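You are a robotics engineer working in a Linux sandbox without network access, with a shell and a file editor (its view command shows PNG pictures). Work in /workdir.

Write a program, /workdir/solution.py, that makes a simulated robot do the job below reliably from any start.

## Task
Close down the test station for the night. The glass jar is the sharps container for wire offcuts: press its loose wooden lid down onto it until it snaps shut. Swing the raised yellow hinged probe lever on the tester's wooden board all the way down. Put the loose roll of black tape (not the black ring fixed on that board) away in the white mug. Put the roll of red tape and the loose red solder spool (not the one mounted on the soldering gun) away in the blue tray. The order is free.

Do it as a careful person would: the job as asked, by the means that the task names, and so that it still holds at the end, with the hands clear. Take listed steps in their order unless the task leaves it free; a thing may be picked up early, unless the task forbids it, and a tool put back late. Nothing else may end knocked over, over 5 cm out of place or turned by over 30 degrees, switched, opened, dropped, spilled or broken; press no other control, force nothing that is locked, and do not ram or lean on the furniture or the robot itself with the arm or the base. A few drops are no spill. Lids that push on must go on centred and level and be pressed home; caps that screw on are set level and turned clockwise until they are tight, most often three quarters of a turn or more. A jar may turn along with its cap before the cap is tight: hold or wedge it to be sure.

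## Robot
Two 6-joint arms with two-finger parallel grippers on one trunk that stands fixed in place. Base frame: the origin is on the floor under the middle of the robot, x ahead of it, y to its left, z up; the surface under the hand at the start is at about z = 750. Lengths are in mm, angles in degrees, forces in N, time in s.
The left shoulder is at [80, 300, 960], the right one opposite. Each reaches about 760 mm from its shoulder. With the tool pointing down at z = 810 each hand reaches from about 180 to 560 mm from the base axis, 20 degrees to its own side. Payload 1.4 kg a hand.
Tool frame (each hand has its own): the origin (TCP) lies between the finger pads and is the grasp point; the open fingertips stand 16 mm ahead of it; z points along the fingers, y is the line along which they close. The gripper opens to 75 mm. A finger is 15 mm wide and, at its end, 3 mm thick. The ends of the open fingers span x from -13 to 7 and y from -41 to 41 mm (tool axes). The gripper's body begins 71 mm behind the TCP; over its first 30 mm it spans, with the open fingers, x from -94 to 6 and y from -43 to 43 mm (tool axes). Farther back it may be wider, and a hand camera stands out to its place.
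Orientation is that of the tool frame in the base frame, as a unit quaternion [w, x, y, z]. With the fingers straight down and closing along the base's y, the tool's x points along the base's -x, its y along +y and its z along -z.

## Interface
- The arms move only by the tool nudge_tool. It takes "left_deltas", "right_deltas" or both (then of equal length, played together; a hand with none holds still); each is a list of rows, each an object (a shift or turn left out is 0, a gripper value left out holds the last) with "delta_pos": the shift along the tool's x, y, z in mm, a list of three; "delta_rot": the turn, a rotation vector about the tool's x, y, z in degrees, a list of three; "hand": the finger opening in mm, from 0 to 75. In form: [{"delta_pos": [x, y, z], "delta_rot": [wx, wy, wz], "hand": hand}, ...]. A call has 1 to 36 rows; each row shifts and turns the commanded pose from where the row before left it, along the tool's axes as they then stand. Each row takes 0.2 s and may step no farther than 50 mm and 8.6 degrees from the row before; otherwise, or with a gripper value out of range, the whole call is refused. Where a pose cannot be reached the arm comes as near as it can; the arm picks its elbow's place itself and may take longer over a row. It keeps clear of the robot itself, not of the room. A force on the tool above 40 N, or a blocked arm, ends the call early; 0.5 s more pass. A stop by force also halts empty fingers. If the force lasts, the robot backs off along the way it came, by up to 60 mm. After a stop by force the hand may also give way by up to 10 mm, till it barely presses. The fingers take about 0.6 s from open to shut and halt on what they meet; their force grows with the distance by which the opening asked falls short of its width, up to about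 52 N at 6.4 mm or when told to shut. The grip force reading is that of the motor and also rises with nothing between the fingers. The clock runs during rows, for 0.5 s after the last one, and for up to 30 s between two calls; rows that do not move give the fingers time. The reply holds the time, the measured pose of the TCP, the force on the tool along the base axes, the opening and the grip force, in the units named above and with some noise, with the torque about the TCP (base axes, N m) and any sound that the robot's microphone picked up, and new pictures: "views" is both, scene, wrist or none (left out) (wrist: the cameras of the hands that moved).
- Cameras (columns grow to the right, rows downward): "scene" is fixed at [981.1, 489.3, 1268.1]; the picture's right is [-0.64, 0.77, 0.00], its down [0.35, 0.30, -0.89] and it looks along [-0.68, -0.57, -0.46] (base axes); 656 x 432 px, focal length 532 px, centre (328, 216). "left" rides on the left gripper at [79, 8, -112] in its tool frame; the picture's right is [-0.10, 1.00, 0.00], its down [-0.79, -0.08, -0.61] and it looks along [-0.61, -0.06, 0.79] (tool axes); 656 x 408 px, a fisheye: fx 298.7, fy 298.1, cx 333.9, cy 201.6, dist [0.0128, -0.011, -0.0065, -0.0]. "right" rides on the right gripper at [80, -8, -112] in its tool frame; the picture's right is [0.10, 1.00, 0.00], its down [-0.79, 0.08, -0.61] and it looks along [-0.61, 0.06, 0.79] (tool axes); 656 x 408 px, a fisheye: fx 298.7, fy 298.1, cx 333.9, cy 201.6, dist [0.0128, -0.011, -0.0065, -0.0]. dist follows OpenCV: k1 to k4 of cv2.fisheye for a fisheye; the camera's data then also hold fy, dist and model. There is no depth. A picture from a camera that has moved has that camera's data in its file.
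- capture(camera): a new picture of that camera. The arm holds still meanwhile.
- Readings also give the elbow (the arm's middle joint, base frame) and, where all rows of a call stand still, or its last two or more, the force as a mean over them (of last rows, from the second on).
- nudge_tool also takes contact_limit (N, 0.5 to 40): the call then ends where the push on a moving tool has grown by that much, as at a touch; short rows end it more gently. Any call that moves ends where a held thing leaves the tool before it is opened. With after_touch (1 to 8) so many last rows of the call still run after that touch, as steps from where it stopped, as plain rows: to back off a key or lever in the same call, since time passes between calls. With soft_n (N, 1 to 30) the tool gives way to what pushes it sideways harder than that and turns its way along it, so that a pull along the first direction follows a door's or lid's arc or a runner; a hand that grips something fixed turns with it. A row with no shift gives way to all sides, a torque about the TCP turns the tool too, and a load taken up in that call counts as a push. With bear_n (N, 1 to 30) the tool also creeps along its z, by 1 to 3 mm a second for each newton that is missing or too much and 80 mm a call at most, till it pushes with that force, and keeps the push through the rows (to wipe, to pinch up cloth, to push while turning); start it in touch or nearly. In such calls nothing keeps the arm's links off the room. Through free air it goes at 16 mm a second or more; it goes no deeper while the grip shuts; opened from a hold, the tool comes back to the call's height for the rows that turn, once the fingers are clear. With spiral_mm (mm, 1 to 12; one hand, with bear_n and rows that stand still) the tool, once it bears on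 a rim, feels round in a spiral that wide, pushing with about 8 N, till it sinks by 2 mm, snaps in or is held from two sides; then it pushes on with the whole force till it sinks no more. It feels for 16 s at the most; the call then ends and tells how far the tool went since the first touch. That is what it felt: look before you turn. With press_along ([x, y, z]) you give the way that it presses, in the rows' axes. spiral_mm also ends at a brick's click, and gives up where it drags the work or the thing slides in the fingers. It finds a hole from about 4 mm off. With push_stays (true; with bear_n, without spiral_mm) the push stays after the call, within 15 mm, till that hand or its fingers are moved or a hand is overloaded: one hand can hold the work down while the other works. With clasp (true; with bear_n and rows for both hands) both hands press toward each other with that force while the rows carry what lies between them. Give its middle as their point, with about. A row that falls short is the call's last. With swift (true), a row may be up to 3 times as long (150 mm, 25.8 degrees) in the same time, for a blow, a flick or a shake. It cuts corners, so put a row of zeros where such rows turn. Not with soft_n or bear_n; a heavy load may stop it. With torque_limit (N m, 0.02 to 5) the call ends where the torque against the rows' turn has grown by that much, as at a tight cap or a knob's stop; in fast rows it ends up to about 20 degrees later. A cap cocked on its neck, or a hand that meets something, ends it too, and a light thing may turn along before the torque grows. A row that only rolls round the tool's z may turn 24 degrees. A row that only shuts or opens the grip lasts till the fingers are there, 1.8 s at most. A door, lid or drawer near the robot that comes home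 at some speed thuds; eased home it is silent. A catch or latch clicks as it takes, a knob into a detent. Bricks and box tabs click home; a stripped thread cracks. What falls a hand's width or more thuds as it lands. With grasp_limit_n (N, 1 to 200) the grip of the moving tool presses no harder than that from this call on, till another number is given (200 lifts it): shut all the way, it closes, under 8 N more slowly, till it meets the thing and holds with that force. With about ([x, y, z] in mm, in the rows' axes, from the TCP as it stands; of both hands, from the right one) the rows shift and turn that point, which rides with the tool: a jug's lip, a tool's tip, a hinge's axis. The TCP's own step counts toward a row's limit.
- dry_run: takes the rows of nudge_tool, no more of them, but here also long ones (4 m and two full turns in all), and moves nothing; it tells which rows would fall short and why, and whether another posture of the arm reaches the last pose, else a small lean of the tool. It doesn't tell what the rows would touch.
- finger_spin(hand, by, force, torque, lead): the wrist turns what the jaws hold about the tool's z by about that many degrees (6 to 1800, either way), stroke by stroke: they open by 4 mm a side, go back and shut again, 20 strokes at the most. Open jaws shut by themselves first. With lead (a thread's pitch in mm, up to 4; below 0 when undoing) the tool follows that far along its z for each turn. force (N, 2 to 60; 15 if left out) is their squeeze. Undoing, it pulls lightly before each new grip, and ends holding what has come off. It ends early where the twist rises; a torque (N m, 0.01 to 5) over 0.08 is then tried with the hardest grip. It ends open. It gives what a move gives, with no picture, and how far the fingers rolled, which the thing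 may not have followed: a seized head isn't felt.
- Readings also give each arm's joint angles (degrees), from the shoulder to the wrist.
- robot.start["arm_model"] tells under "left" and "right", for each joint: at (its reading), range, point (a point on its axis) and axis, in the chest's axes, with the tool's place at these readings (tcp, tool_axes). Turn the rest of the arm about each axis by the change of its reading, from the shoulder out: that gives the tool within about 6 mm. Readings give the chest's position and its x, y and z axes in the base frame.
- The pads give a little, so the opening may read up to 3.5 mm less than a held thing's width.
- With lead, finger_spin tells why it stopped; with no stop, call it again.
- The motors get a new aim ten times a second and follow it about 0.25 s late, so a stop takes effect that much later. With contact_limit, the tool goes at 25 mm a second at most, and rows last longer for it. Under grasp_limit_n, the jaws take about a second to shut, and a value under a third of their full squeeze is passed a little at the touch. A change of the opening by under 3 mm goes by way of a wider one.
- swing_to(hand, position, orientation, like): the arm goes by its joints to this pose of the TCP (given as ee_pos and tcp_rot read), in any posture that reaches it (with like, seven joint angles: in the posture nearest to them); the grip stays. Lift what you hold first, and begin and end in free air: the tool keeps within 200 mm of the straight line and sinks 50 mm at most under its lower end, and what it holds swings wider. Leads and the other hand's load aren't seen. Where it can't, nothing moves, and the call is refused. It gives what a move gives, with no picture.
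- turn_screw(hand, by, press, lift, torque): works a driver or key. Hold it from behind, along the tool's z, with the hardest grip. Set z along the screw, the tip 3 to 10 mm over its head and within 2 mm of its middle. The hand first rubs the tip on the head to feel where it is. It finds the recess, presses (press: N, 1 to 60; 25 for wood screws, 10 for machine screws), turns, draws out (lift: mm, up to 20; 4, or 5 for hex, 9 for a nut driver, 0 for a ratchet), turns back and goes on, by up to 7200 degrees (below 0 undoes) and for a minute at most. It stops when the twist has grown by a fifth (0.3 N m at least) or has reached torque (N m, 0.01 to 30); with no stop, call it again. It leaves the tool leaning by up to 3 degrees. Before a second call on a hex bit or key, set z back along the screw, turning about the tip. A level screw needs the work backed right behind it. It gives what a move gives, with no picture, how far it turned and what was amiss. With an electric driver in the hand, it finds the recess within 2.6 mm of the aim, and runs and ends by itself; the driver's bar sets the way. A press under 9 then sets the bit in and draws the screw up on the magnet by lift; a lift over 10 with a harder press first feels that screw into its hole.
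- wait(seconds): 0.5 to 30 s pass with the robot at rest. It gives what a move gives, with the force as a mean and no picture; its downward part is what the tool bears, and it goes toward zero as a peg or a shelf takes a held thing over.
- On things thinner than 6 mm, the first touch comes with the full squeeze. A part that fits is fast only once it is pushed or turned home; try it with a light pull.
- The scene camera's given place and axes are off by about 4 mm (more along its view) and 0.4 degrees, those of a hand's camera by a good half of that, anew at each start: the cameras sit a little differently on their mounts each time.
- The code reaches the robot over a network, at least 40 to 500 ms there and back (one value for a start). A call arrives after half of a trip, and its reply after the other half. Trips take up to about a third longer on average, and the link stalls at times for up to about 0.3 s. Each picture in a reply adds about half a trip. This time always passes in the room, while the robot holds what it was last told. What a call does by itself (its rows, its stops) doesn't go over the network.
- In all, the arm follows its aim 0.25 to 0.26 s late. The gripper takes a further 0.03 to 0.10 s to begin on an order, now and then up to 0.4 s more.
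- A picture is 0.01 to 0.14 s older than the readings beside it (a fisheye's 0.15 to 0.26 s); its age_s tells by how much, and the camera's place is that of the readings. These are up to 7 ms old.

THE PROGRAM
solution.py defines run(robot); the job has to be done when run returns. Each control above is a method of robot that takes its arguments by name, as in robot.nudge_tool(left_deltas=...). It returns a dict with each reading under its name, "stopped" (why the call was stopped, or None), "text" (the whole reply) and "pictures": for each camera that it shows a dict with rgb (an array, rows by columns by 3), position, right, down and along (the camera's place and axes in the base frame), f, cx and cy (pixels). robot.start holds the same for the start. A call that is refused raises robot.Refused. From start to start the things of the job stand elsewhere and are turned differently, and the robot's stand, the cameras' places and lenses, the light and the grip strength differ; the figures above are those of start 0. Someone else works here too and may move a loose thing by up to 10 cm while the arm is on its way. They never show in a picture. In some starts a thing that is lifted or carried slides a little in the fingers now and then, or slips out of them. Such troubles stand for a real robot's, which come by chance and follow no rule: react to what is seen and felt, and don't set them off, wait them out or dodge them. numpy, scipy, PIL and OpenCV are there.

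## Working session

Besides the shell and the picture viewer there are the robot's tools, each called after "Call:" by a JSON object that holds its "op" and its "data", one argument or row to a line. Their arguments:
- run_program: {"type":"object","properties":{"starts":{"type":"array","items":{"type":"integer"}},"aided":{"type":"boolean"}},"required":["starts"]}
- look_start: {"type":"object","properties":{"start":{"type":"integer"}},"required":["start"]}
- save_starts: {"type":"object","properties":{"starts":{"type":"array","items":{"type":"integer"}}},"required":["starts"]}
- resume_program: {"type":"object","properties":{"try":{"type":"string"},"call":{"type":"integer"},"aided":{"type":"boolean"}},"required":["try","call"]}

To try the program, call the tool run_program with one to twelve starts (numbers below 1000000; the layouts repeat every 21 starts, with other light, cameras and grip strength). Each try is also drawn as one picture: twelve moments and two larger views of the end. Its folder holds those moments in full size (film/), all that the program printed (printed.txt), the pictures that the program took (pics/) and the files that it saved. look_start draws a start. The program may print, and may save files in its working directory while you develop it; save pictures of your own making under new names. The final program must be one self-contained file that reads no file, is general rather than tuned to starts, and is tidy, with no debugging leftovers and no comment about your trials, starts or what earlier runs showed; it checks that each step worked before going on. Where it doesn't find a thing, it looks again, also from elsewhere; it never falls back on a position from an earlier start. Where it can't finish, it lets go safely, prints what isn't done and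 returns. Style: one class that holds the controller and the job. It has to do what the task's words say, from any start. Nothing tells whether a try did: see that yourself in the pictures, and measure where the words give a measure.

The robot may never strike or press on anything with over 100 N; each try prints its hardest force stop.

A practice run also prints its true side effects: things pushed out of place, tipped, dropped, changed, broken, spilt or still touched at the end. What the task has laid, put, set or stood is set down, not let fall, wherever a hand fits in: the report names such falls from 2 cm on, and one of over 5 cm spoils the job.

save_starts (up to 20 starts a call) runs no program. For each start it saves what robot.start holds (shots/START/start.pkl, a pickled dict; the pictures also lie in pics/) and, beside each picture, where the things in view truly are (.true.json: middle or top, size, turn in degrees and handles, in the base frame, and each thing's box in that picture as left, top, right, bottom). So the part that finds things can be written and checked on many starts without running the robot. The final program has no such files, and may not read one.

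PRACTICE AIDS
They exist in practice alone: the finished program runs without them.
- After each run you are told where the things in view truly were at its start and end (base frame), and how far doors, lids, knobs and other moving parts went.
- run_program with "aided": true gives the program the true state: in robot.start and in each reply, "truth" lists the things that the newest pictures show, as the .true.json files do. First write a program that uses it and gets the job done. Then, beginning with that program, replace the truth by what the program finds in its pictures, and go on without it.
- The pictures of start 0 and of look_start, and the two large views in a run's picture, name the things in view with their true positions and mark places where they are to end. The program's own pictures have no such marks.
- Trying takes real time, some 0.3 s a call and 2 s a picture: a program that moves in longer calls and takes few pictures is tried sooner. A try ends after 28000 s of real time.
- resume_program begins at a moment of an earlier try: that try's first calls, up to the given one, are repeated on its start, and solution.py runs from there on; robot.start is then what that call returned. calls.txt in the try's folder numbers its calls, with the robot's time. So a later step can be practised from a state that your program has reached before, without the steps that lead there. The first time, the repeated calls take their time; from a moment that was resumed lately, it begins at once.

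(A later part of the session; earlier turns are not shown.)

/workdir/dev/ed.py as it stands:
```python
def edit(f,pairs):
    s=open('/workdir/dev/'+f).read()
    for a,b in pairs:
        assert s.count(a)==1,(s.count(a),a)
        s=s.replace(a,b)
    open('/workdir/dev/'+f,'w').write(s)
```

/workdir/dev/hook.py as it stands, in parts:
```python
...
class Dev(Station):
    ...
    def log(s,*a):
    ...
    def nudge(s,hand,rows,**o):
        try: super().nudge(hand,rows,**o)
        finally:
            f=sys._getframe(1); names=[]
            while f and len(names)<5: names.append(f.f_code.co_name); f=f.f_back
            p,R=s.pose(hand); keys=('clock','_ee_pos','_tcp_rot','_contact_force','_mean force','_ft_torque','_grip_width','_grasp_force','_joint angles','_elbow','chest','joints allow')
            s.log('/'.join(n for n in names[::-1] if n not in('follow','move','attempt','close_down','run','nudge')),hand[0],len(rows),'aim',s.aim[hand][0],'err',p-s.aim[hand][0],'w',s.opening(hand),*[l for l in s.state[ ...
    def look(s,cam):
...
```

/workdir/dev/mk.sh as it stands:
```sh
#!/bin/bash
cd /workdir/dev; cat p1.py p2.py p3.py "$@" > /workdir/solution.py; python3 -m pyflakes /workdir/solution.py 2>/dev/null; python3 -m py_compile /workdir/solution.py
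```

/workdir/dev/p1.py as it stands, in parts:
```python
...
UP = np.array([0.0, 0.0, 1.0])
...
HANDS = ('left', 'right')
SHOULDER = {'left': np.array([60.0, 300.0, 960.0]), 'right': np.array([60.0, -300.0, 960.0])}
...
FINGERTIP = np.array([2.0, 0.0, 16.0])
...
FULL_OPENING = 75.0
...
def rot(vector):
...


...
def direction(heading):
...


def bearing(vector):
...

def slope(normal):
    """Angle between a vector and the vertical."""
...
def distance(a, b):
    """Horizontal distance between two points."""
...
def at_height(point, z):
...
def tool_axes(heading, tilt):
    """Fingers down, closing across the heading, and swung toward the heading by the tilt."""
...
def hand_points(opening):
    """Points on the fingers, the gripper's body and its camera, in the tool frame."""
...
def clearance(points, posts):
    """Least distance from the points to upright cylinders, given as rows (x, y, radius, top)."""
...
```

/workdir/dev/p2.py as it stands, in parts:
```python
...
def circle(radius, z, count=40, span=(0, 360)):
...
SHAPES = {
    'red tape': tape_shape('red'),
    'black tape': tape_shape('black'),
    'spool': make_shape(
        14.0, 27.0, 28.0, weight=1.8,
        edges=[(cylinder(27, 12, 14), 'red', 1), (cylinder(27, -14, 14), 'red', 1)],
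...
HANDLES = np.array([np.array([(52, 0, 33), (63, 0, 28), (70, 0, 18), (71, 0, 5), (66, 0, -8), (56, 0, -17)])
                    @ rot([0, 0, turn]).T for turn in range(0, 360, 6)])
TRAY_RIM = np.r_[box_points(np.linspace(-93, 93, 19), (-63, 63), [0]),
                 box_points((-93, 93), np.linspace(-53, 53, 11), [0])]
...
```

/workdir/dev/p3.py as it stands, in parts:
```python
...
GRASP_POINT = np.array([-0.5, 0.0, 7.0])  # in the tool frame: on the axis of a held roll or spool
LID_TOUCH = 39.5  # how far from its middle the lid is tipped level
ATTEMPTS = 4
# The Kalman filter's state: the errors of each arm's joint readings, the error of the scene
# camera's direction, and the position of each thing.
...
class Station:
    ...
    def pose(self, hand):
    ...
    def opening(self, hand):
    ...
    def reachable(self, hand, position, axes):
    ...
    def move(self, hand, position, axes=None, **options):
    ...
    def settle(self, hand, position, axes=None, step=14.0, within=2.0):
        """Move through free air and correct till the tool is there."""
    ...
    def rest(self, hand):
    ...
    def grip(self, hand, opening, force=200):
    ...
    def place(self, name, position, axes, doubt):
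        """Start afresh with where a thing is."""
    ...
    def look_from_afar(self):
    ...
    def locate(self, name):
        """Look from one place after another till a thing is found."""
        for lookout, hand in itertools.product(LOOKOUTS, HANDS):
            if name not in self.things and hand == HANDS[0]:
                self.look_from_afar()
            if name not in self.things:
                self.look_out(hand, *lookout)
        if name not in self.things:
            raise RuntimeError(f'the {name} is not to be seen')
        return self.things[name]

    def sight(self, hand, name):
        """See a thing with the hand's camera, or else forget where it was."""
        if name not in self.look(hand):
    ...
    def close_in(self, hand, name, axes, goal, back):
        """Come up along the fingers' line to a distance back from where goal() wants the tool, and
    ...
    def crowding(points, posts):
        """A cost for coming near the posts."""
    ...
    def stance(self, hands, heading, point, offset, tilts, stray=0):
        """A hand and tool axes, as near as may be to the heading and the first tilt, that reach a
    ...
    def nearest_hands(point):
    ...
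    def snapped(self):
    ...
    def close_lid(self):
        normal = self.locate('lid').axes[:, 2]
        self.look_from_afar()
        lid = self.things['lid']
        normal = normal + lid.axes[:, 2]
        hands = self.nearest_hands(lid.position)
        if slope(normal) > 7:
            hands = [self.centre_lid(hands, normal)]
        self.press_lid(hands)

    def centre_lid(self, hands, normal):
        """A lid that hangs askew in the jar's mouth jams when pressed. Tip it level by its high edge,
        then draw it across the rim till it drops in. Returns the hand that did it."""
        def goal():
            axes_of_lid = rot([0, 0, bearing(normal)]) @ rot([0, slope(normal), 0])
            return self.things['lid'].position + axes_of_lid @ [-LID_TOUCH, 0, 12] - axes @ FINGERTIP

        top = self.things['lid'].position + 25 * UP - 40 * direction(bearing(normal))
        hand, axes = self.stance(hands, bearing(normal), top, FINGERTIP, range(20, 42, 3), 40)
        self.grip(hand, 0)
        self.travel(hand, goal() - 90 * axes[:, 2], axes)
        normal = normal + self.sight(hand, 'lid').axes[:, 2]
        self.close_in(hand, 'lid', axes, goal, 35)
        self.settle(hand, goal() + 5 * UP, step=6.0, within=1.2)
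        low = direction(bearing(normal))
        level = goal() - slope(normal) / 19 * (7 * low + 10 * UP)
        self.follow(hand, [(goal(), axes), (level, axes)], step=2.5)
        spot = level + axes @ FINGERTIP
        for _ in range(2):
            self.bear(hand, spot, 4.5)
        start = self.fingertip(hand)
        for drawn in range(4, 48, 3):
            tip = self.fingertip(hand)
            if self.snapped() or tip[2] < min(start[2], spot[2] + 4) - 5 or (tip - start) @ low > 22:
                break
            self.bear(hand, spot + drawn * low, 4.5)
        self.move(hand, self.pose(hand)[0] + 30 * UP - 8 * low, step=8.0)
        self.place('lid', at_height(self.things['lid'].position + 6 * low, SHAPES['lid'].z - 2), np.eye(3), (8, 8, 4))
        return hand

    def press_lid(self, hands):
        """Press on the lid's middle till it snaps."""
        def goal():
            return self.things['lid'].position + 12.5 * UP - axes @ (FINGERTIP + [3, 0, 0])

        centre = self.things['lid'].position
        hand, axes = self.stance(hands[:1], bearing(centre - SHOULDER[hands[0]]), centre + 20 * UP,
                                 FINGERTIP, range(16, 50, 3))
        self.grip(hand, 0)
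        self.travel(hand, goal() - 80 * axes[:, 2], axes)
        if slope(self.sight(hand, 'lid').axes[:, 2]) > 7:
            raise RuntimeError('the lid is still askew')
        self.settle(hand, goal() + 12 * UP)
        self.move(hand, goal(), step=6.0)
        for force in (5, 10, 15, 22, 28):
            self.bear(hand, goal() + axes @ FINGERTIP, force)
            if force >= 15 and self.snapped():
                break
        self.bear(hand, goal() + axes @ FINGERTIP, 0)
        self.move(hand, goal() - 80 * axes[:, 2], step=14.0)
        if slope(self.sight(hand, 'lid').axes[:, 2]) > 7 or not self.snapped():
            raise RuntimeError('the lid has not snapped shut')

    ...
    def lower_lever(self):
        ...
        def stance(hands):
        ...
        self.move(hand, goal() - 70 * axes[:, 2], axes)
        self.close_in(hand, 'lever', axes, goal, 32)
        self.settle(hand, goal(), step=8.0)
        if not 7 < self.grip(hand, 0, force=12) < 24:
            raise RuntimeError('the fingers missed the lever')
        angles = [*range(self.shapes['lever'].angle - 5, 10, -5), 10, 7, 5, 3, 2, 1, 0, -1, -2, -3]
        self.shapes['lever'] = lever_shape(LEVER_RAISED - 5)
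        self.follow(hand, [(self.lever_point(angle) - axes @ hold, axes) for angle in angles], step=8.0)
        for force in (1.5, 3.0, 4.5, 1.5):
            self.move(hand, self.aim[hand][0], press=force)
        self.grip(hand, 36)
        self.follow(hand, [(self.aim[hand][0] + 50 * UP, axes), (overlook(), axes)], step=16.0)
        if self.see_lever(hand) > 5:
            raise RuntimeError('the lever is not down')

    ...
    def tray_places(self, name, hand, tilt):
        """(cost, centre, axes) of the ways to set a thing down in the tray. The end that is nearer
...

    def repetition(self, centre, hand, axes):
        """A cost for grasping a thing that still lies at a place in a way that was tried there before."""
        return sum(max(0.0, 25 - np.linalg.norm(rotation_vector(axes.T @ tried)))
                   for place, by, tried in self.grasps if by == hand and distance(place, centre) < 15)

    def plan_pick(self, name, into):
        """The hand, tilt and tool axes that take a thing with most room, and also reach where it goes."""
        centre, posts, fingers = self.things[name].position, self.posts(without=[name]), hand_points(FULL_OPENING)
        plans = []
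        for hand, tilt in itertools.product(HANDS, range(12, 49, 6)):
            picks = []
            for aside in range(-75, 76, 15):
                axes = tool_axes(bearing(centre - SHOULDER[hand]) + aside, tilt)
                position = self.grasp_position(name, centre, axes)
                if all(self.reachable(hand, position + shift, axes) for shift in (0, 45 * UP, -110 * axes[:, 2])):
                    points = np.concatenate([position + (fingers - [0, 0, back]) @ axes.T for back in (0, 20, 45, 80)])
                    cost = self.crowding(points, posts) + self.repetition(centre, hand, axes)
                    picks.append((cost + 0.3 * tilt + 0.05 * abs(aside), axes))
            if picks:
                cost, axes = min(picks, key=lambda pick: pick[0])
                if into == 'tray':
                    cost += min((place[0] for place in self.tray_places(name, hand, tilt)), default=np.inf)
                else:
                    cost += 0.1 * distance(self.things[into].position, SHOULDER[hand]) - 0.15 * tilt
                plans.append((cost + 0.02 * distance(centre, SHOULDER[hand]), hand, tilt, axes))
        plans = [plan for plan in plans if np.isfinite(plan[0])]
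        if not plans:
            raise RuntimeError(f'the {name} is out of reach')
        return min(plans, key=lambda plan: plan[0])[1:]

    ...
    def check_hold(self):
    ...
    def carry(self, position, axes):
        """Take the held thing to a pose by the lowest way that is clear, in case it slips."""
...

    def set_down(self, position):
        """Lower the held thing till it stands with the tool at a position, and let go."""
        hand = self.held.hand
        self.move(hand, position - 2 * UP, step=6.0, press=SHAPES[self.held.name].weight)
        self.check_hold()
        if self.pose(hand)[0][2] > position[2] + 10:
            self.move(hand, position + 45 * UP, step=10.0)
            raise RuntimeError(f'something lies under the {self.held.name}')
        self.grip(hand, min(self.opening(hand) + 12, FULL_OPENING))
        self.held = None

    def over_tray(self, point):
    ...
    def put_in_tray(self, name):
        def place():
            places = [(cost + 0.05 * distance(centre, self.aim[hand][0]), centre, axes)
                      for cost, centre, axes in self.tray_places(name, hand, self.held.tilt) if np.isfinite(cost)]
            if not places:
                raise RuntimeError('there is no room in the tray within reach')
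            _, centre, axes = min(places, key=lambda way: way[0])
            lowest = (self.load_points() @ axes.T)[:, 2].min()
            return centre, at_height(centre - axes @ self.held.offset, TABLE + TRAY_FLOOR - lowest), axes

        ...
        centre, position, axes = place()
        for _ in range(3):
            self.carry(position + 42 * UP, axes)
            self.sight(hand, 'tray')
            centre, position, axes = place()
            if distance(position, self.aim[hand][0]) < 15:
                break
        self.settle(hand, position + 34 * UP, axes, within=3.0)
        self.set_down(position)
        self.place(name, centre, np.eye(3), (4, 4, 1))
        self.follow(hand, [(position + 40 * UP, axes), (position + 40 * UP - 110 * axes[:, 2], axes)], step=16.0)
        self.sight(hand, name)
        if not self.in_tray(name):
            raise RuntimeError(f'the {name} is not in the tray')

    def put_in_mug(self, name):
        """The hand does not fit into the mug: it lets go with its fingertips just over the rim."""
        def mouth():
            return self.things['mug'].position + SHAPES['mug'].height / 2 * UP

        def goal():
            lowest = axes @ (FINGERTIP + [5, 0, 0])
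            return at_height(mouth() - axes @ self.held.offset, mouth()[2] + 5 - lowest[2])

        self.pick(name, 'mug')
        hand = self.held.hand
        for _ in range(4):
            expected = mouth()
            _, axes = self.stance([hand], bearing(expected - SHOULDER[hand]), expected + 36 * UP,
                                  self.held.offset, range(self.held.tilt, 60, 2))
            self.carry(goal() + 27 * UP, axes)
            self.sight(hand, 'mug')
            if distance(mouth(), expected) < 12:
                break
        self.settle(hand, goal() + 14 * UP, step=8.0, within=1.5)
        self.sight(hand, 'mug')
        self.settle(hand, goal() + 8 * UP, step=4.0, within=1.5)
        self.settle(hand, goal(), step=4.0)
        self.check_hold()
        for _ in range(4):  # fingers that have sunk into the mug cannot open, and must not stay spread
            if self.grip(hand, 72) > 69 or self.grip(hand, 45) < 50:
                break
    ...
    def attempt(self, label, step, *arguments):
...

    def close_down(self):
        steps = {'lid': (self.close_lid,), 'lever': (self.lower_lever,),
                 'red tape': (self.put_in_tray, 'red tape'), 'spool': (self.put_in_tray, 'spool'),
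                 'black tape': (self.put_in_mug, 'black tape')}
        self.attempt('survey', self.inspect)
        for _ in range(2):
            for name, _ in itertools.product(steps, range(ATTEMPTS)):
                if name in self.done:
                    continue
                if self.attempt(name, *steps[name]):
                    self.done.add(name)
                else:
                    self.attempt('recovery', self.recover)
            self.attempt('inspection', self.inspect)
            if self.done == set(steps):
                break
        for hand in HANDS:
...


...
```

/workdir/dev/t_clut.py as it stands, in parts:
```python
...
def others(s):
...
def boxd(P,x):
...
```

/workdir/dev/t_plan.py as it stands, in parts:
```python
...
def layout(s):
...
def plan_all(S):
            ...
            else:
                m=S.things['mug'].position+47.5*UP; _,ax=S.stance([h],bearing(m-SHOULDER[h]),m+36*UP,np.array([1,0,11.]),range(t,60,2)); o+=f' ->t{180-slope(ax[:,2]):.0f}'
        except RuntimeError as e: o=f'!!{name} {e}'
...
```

```bash
cd /workdir/dev; cp p3.py p3_v2.py; python3 - <<'E'
from ed import edit
edit('p3.py',[
("""LID_TOUCH = 39.5  # how far from its middle the lid is tipped level
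""","""LID_TOUCH = 39.5  # how far from its middle the lid is tipped level
ASKEW = 4.5  # a lid that slopes by more is not ready to be pressed
"""),
("""        normal = self.locate('lid').axes[:, 2]
        self.look_from_afar()
        lid = self.things['lid']
        normal = normal + lid.axes[:, 2]
        hands = self.nearest_hands(lid.position)
        if slope(normal) > 7:
            hands = [self.centre_lid(hands, normal)]
        self.press_lid(hands)

    def centre_lid(self, hands, normal):
""","""        self.look_from_afar()
        lid = self.locate('lid')
        hands = self.nearest_hands(lid.position)
        if slope(lid.axes[:, 2]) > ASKEW:
            hands = [self.centre_lid(hands)]
        self.press_lid(hands)

    def centre_lid(self, hands):
"""),
("""        top = self.things['lid'].position + 25 * UP - 40 * direction(bearing(normal))
""","""        normal = self.things['lid'].axes[:, 2]
        top = self.things['lid'].position + 25 * UP - 40 * direction(bearing(normal))
"""),
("""        normal = normal + self.sight(hand, 'lid').axes[:, 2]
        self.close_in(hand, 'lid', axes, goal, 35)
""","""        nearer = self.sight(hand, 'lid').axes[:, 2]
        if slope(nearer) < ASKEW:
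            return hand
        normal = normal + nearer
        self.close_in(hand, 'lid', axes, goal, 35)
"""),
("""        if slope(self.sight(hand, 'lid').axes[:, 2]) > 7:
            raise RuntimeError('the lid is still askew')
        self.settle(hand, goal() + 12 * UP)
""","""        if slope(self.sight(hand, 'lid').axes[:, 2]) > ASKEW:
            raise RuntimeError('the lid is still askew')
        self.close_in(hand, 'lid', axes, goal, 35)
        self.settle(hand, goal() + 12 * UP)
"""),
("""        if slope(self.sight(hand, 'lid').axes[:, 2]) > 7 or not self.snapped():""","""        if slope(self.sight(hand, 'lid').axes[:, 2]) > ASKEW or not self.snapped():"""),
("""hand, axes = self.stance(hands[:1], bearing(centre - SHOULDER[hands[0]]), centre + 20 * UP,
                                 FINGERTIP, range(16, 50, 3))""","""hand, axes = self.stance([hand], bearing(centre - SHOULDER[hand]), centre + 20 * UP,
                                 FINGERTIP, range(16, 50, 3))"""),
("""            hands = [self.centre_lid(hands)]
        self.press_lid(hands)
""","""            hands = [self.centre_lid(hands)]
        self.press_lid(hands[0])
"""),
("    def press_lid(self, hands):","    def press_lid(self, hand):"),
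("for force in (1.5, 3.0, 4.5, 1.5):","for force in (1.5, 3.0, 4.5):"),
("""    def repetition(self, centre, hand, axes):""",'''    def mouth(self):
        return self.things['mug'].position + SHAPES['mug'].height / 2 * UP

    def mug_places(self, name, hand, tilt):
        """(cost, centre, axes) of the ways to hold a thing over the mug, tilted no more than need be."""
        centre, posts, fingers = self.mouth(), self.posts(without=[name, 'mug']), hand_points(FULL_OPENING)
        for aside in range(-30, 31, 15):
            for more in range(0, 49, 2):
                axes = tool_axes(bearing(centre - SHOULDER[hand]) + aside, tilt + more)
                position = centre + 15 * UP - axes @ GRASP_POINT
                if all(self.reachable(hand, position + shift, axes) for shift in (0, 32 * UP, -60 * axes[:, 2])):
                    cost = self.crowding(position + fingers @ axes.T, posts)
                    yield cost + 0.25 * more + 0.1 * abs(aside), centre, axes
                    break

    def places(self, name, into, hand, tilt):
        return {'tray': self.tray_places, 'mug': self.mug_places}[into](name, hand, tilt)

    def best_place(self, into):
        """Where the held thing is to go, and the tool's axes there."""
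        held = self.held
        places = [(cost + 0.05 * distance(centre, self.aim[held.hand][0]), centre, axes)
                  for cost, centre, axes in self.places(held.name, into, held.hand, held.tilt) if np.isfinite(cost)]
        if not places:
            raise RuntimeError(f'there is no room in the {into} within reach')
        return min(places, key=lambda place: place[0])[1:]

    def repetition(self, centre, hand, axes):'''),
("""                if into == 'tray':
                    cost += min((place[0] for place in self.tray_places(name, hand, tilt)), default=np.inf)
                else:
                    cost += 0.1 * distance(self.things[into].position, SHOULDER[hand]) - 0.15 * tilt
""","""                cost += min((place[0] for place in self.places(name, into, hand, tilt)), default=np.inf)
"""),
("""    def set_down(self, position):
        \"\"\"Lower the held thing till it stands with the tool at a position, and let go.\"\"\"
        hand = self.held.hand
        self.move(hand, position - 2 * UP, step=6.0, press=SHAPES[self.held.name].weight)
        self.check_hold()
        if self.pose(hand)[0][2] > position[2] + 10:
            self.move(hand, position + 45 * UP, step=10.0)
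            raise RuntimeError(f'something lies under the {self.held.name}')
        self.grip(hand, min(self.opening(hand) + 12, FULL_OPENING))
        self.held = None
""","""    def set_down(self, position):
        \"\"\"Lower the held thing till it stands; tells whether the tool has come down to the position.\"\"\"
        hand = self.held.hand
        self.move(hand, position - 2 * UP, step=6.0, press=SHAPES[self.held.name].weight)
        self.check_hold()
        return self.pose(hand)[0][2] < position[2] + 10

    def let_go(self):
        self.grip(self.held.hand, min(self.opening(self.held.hand) + 12, FULL_OPENING))
        self.held = None
"""),
("""            places = [(cost + 0.05 * distance(centre, self.aim[hand][0]), centre, axes)
                      for cost, centre, axes in self.tray_places(name, hand, self.held.tilt) if np.isfinite(cost)]
            if not places:
                raise RuntimeError('there is no room in the tray within reach')
            _, centre, axes = min(places, key=lambda way: way[0])
""","""            centre, axes = self.best_place('tray')
"""),
("""        self.set_down(position)
        self.place(name, centre, np.eye(3), (4, 4, 1))
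""","""        if not self.set_down(position):
            self.move(hand, position + 45 * UP, step=10.0)
            raise RuntimeError(f'something lies under the {name}')
        self.let_go()
        self.place(name, centre, np.eye(3), (4, 4, 1))
"""),
("""        def mouth():
            return self.things['mug'].position + SHAPES['mug'].height / 2 * UP

        def goal():
            lowest = axes @ (FINGERTIP + [5, 0, 0])
            return at_height(mouth() - axes @ self.held.offset, mouth()[2] + 5 - lowest[2])
""","""        def goal():
            lowest = axes @ (FINGERTIP + [5, 0, 0])
            return at_height(self.mouth() - axes @ self.held.offset, self.mouth()[2] + 5 - lowest[2])
"""),
("""            expected = mouth()
            _, axes = self.stance([hand], bearing(expected - SHOULDER[hand]), expected + 36 * UP,
                                  self.held.offset, range(self.held.tilt, 60, 2))
            self.carry(goal() + 27 * UP, axes)
            self.sight(hand, 'mug')
            if distance(mouth(), expected) < 12:
""","""            expected, axes = self.best_place('mug')
            self.carry(goal() + 27 * UP, axes)
            self.sight(hand, 'mug')
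            if distance(self.mouth(), expected) < 12:
"""),
("""            self.set_down(position)
        self.held = None
        for hand in set(HANDS) - self.resting:""","""            self.set_down(position)
            self.let_go()
        self.held = None
        for hand in set(HANDS) - self.resting:"""),
("""        for _ in range(2):
            for name, _ in itertools.product(steps, range(ATTEMPTS)):
                if name in self.done:
                    continue
                if self.attempt(name, *steps[name]):
                    self.done.add(name)
                else:
                    self.attempt('recovery', self.recover)
            self.attempt('inspection', self.inspect)
""","""        for _ in range(ROUNDS):
            for name, step in steps.items():
                self.see_through(name, *step)
            self.attempt('inspection', self.inspect)
"""),
("""    def close_down(self):""",'''    def see_through(self, name, *step):
        """Try a step till it has worked, getting clear after each failure."""
        for _ in range(ATTEMPTS):
            if name in self.done or self.attempt(name, *step):
                self.done.add(name)
                return
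            for _ in range(ATTEMPTS):
                if self.attempt('recovery', self.recover):
                    break

    def close_down(self):'''),
("ATTEMPTS = 4\n","ROUNDS, ATTEMPTS = 2, 4\n"),
])
edit('t_plan.py',[("m=S.things['mug'].position+47.5*UP; _,ax=S.stance([h],bearing(m-SHOULDER[h]),m+36*UP,np.array([1,0,11.]),range(t,60,2)); o+=f' ->t{180-slope(ax[:,2]):.0f}'","cost,m,ax=min(S.mug_places(name,h,t),key=lambda w:w[0]); o+=f' ->t{180-slope(ax[:,2]):.0f} a{(bearing(-ax[:,0])-bearing(m-SHOULDER[h])):.0f} {cost:.0f}'")])
edit('hook.py',[("'attempt','close_down','run','nudge'","'attempt','close_down','run','nudge','see_through','wrapped'")])
E
./mk.sh hook.py; export OMP_NUM_THREADS=1; (python3 t_plan.py 0 > /tmp/a0 & python3 t_plan.py 1 > /tmp/a1; wait); cat /tmp/a0 /tmp/a1 | sort -n | sed 's/ red.*| bla/ bla/' | paste - - -
```

```text
0 bla l t24 a0 c24 ->t54 a0 8	1 bla l t24 a0 c23 ->t42 a0 4	2 bla l t18 a-0 c24 ->t40 a0 6
3 bla l t12 a-0 c24 ->t12 a0 0	4 bla l t36 a-30 c21 ->t38 a0 0	5 bla l t30 a-30 c19 ->t30 a0 0
6 bla l t18 a0 c25 ->t42 a0 6	7 bla l t36 a0 c21 ->t40 a0 1	8 bla l t30 a-0 c22 ->t38 a0 2
9 bla l t30 a0 c24 ->t48 a0 4	10 bla l t36 a0 c26 ->t36 a0 0	11 bla l t36 a-0 c23 ->t38 a-0 0
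12 bla l t36 a-15 c21 ->t40 a0 1	13 bla l t36 a-0 c21 ->t36 a0 0	14 bla l t30 a0 c22 ->t38 a0 2
15 bla l t24 a0 c45 ->t44 a0 5	16 bla l t18 a0 c22 ->t44 a-0 6	17 bla l t24 a-0 c19 ->t50 a0 6
18 bla l t24 a0 c23 ->t42 a0 4	19 bla l t12 a0 c36 ->t36 a0 6	20 bla l t24 a0 c28 ->t38 a0 4
```

```bash
cd /workdir/dev; python3 - <<'E'
from t_clut import *
print([(x['name'],x['centre'],x['size'],x.get('yaw')) for x in others(0) if x['centre'][2]>740 and np.hypot(x['centre'][0]-450,x['centre'][1])<450])
S=layout(0); print({k:v.position for k,v in S.things.items()})
E
```

```text
[('kitchen scale', [262.0, -283.0, 759.0], [170.0, 220.0, 18.0], -135.0), ('short wire', [539.0, -72.0, 756.0], [48.0, 1.0, 1.0], -135.0), ('soldering gun', [735.0, 303.0, 766.0], [185.0, 170.0, 32.0], -133.0), ('long-nose pliers', [758.0, 199.0, 755.0], [129.0, 42.0, 13.0], -162.0), ('short wire', [526.0, -59.0, 756.0], [48.0, 1.0, 1.0], -135.0)]
{'red tape': array([405.,  11., 759.]), 'black tape': array([590., 133., 759.]), 'spool': array([506.,  86., 764.]), 'mug': array([673.8,  -4.6, 797.5]), 'lid': array([530., -64., 839.]), 'tray': array([ 385., -145.,  765.]), 'lever': array([ 565., -276.,  778.])}
```

View /workdir/start0/pics/000_scene.png

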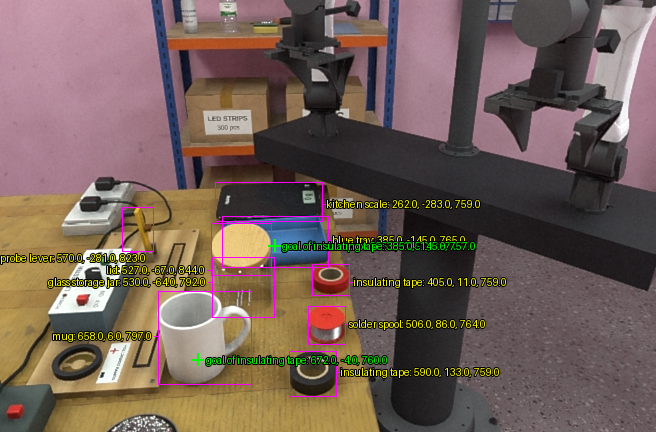

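```bash
cd /workdir/dev; cat > t_mc.py <<'E'
from t_clut import *
import copy
rng=np.random.default_rng(int(sys.argv[1])); bad=n=0; t0=time.time()
def free(S,name,p,gap):
    sh=SHAPES[name]; jar=S.things['lid'].position
    if name=='tray': P=p+TRAY_RIM@S.things[name].axes.T; P=at=np.c_[P[:,:2],np.full(len(P),755.)]
    else: P=at_height(p,755)+circle(sh.radius,0,24)
    if name=='mug': P=np.r_[P,[at_height(p+h,755) for h in HANDLES[S.handle_votes.argmax()]]]
    rel=(P-jar)@rot([0,0,-45])   # x: away from the edge
    if rel[:,0].min()<-188 or rel[:,0].max()>75: return False
    if name!='tray' and S.over_tray(p): return False
    if name=='tray' and any(np.all(np.abs((S.things[o].position-p)@S.things[name].axes)[:2]<(94,64)) for o in('red tape','spool')): return False
    return clearance(P,S.posts([name]))>gap and min(boxd(P,x) for x in O if 'wire' not in x['name'])>gap
while time.time()-t0<500:
    s=int(rng.integers(21)); S=layout(s); O=others(s); name=rng.choice(['red tape','spool','black tape','mug','tray']); th=S.things[name]
    if name in('spool','black tape','mug'): S.place('red tape',at_height(S.things['tray'].position+S.things['tray'].axes@[44,0,0],763),np.eye(3),(1,1,1)); S.done.add('red tape')
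    if name in('black tape','mug'): S.place('spool',at_height(S.things['tray'].position+S.things['tray'].axes@[-44,0,0],767),np.eye(3),(1,1,1)); S.done.add('spool')
    for _ in range(30):
        p=th.position+rng.uniform(30,100)*direction(rng.uniform(0,360))
        if free(S,name,p,8): break
    else: continue
    S.place(name,p,th.axes,(1,1,1)); n+=1
    todo={'mug':['black tape'],'tray':['red tape','spool']}.get(name,[name])
    for k in todo:
        into='mug' if k=='black tape' else 'tray'
        try: h,t,ax=S.plan_pick(k,into)
        except RuntimeError as e:
            bad+=1; gaps={o:round(distance(S.things[k].position,S.things[o].position)-SHAPES[k].radius-SHAPES[o].radius) for o in('lid','mug')}
            print(s,name,p[:2],k,gaps,'no place' if not any(np.isfinite(w[0]) for h in HANDS for t in(12,24,36,48) for w in S.places(k,into,h,t)) else '',flush=True); break
        if into=='tray':
            c=min(S.tray_places(k,h,t),key=lambda w:w[0])[1]; S.place(k,c,np.eye(3),(1,1,1)); S.done.add(k)
print(bad,'of',n)
E
export OMP_NUM_THREADS=1; (python3 t_mc.py 0 > /tmp/a0 & python3 t_mc.py 1 > /tmp/a1; wait); cat /tmp/a0 /tmp/a1 | sort -k2 | cut -c1-110 | head -70
```

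```text
1 of 387
1 of 407
0 spool [567.6  19. ] spool {'lid': 18, 'mug': 43} 
12 spool [590.3  71. ] spool {'lid': 15, 'mug': 16} 
```

```bash
cd /workdir/dev; cat > e9.py <<'E'
def run(robot):
    s=Dev(robot); s.close_down(); s.things.pop('black tape',None); s.tag='ghost'; s.log('===== ghost')
    try: print('GHOST',s.locate('black tape').position)
    except RuntimeError: pass
    for h in HANDS: s.rest(h)
E
./mk.sh hook.py e9.py
```

```text
(no output)
```

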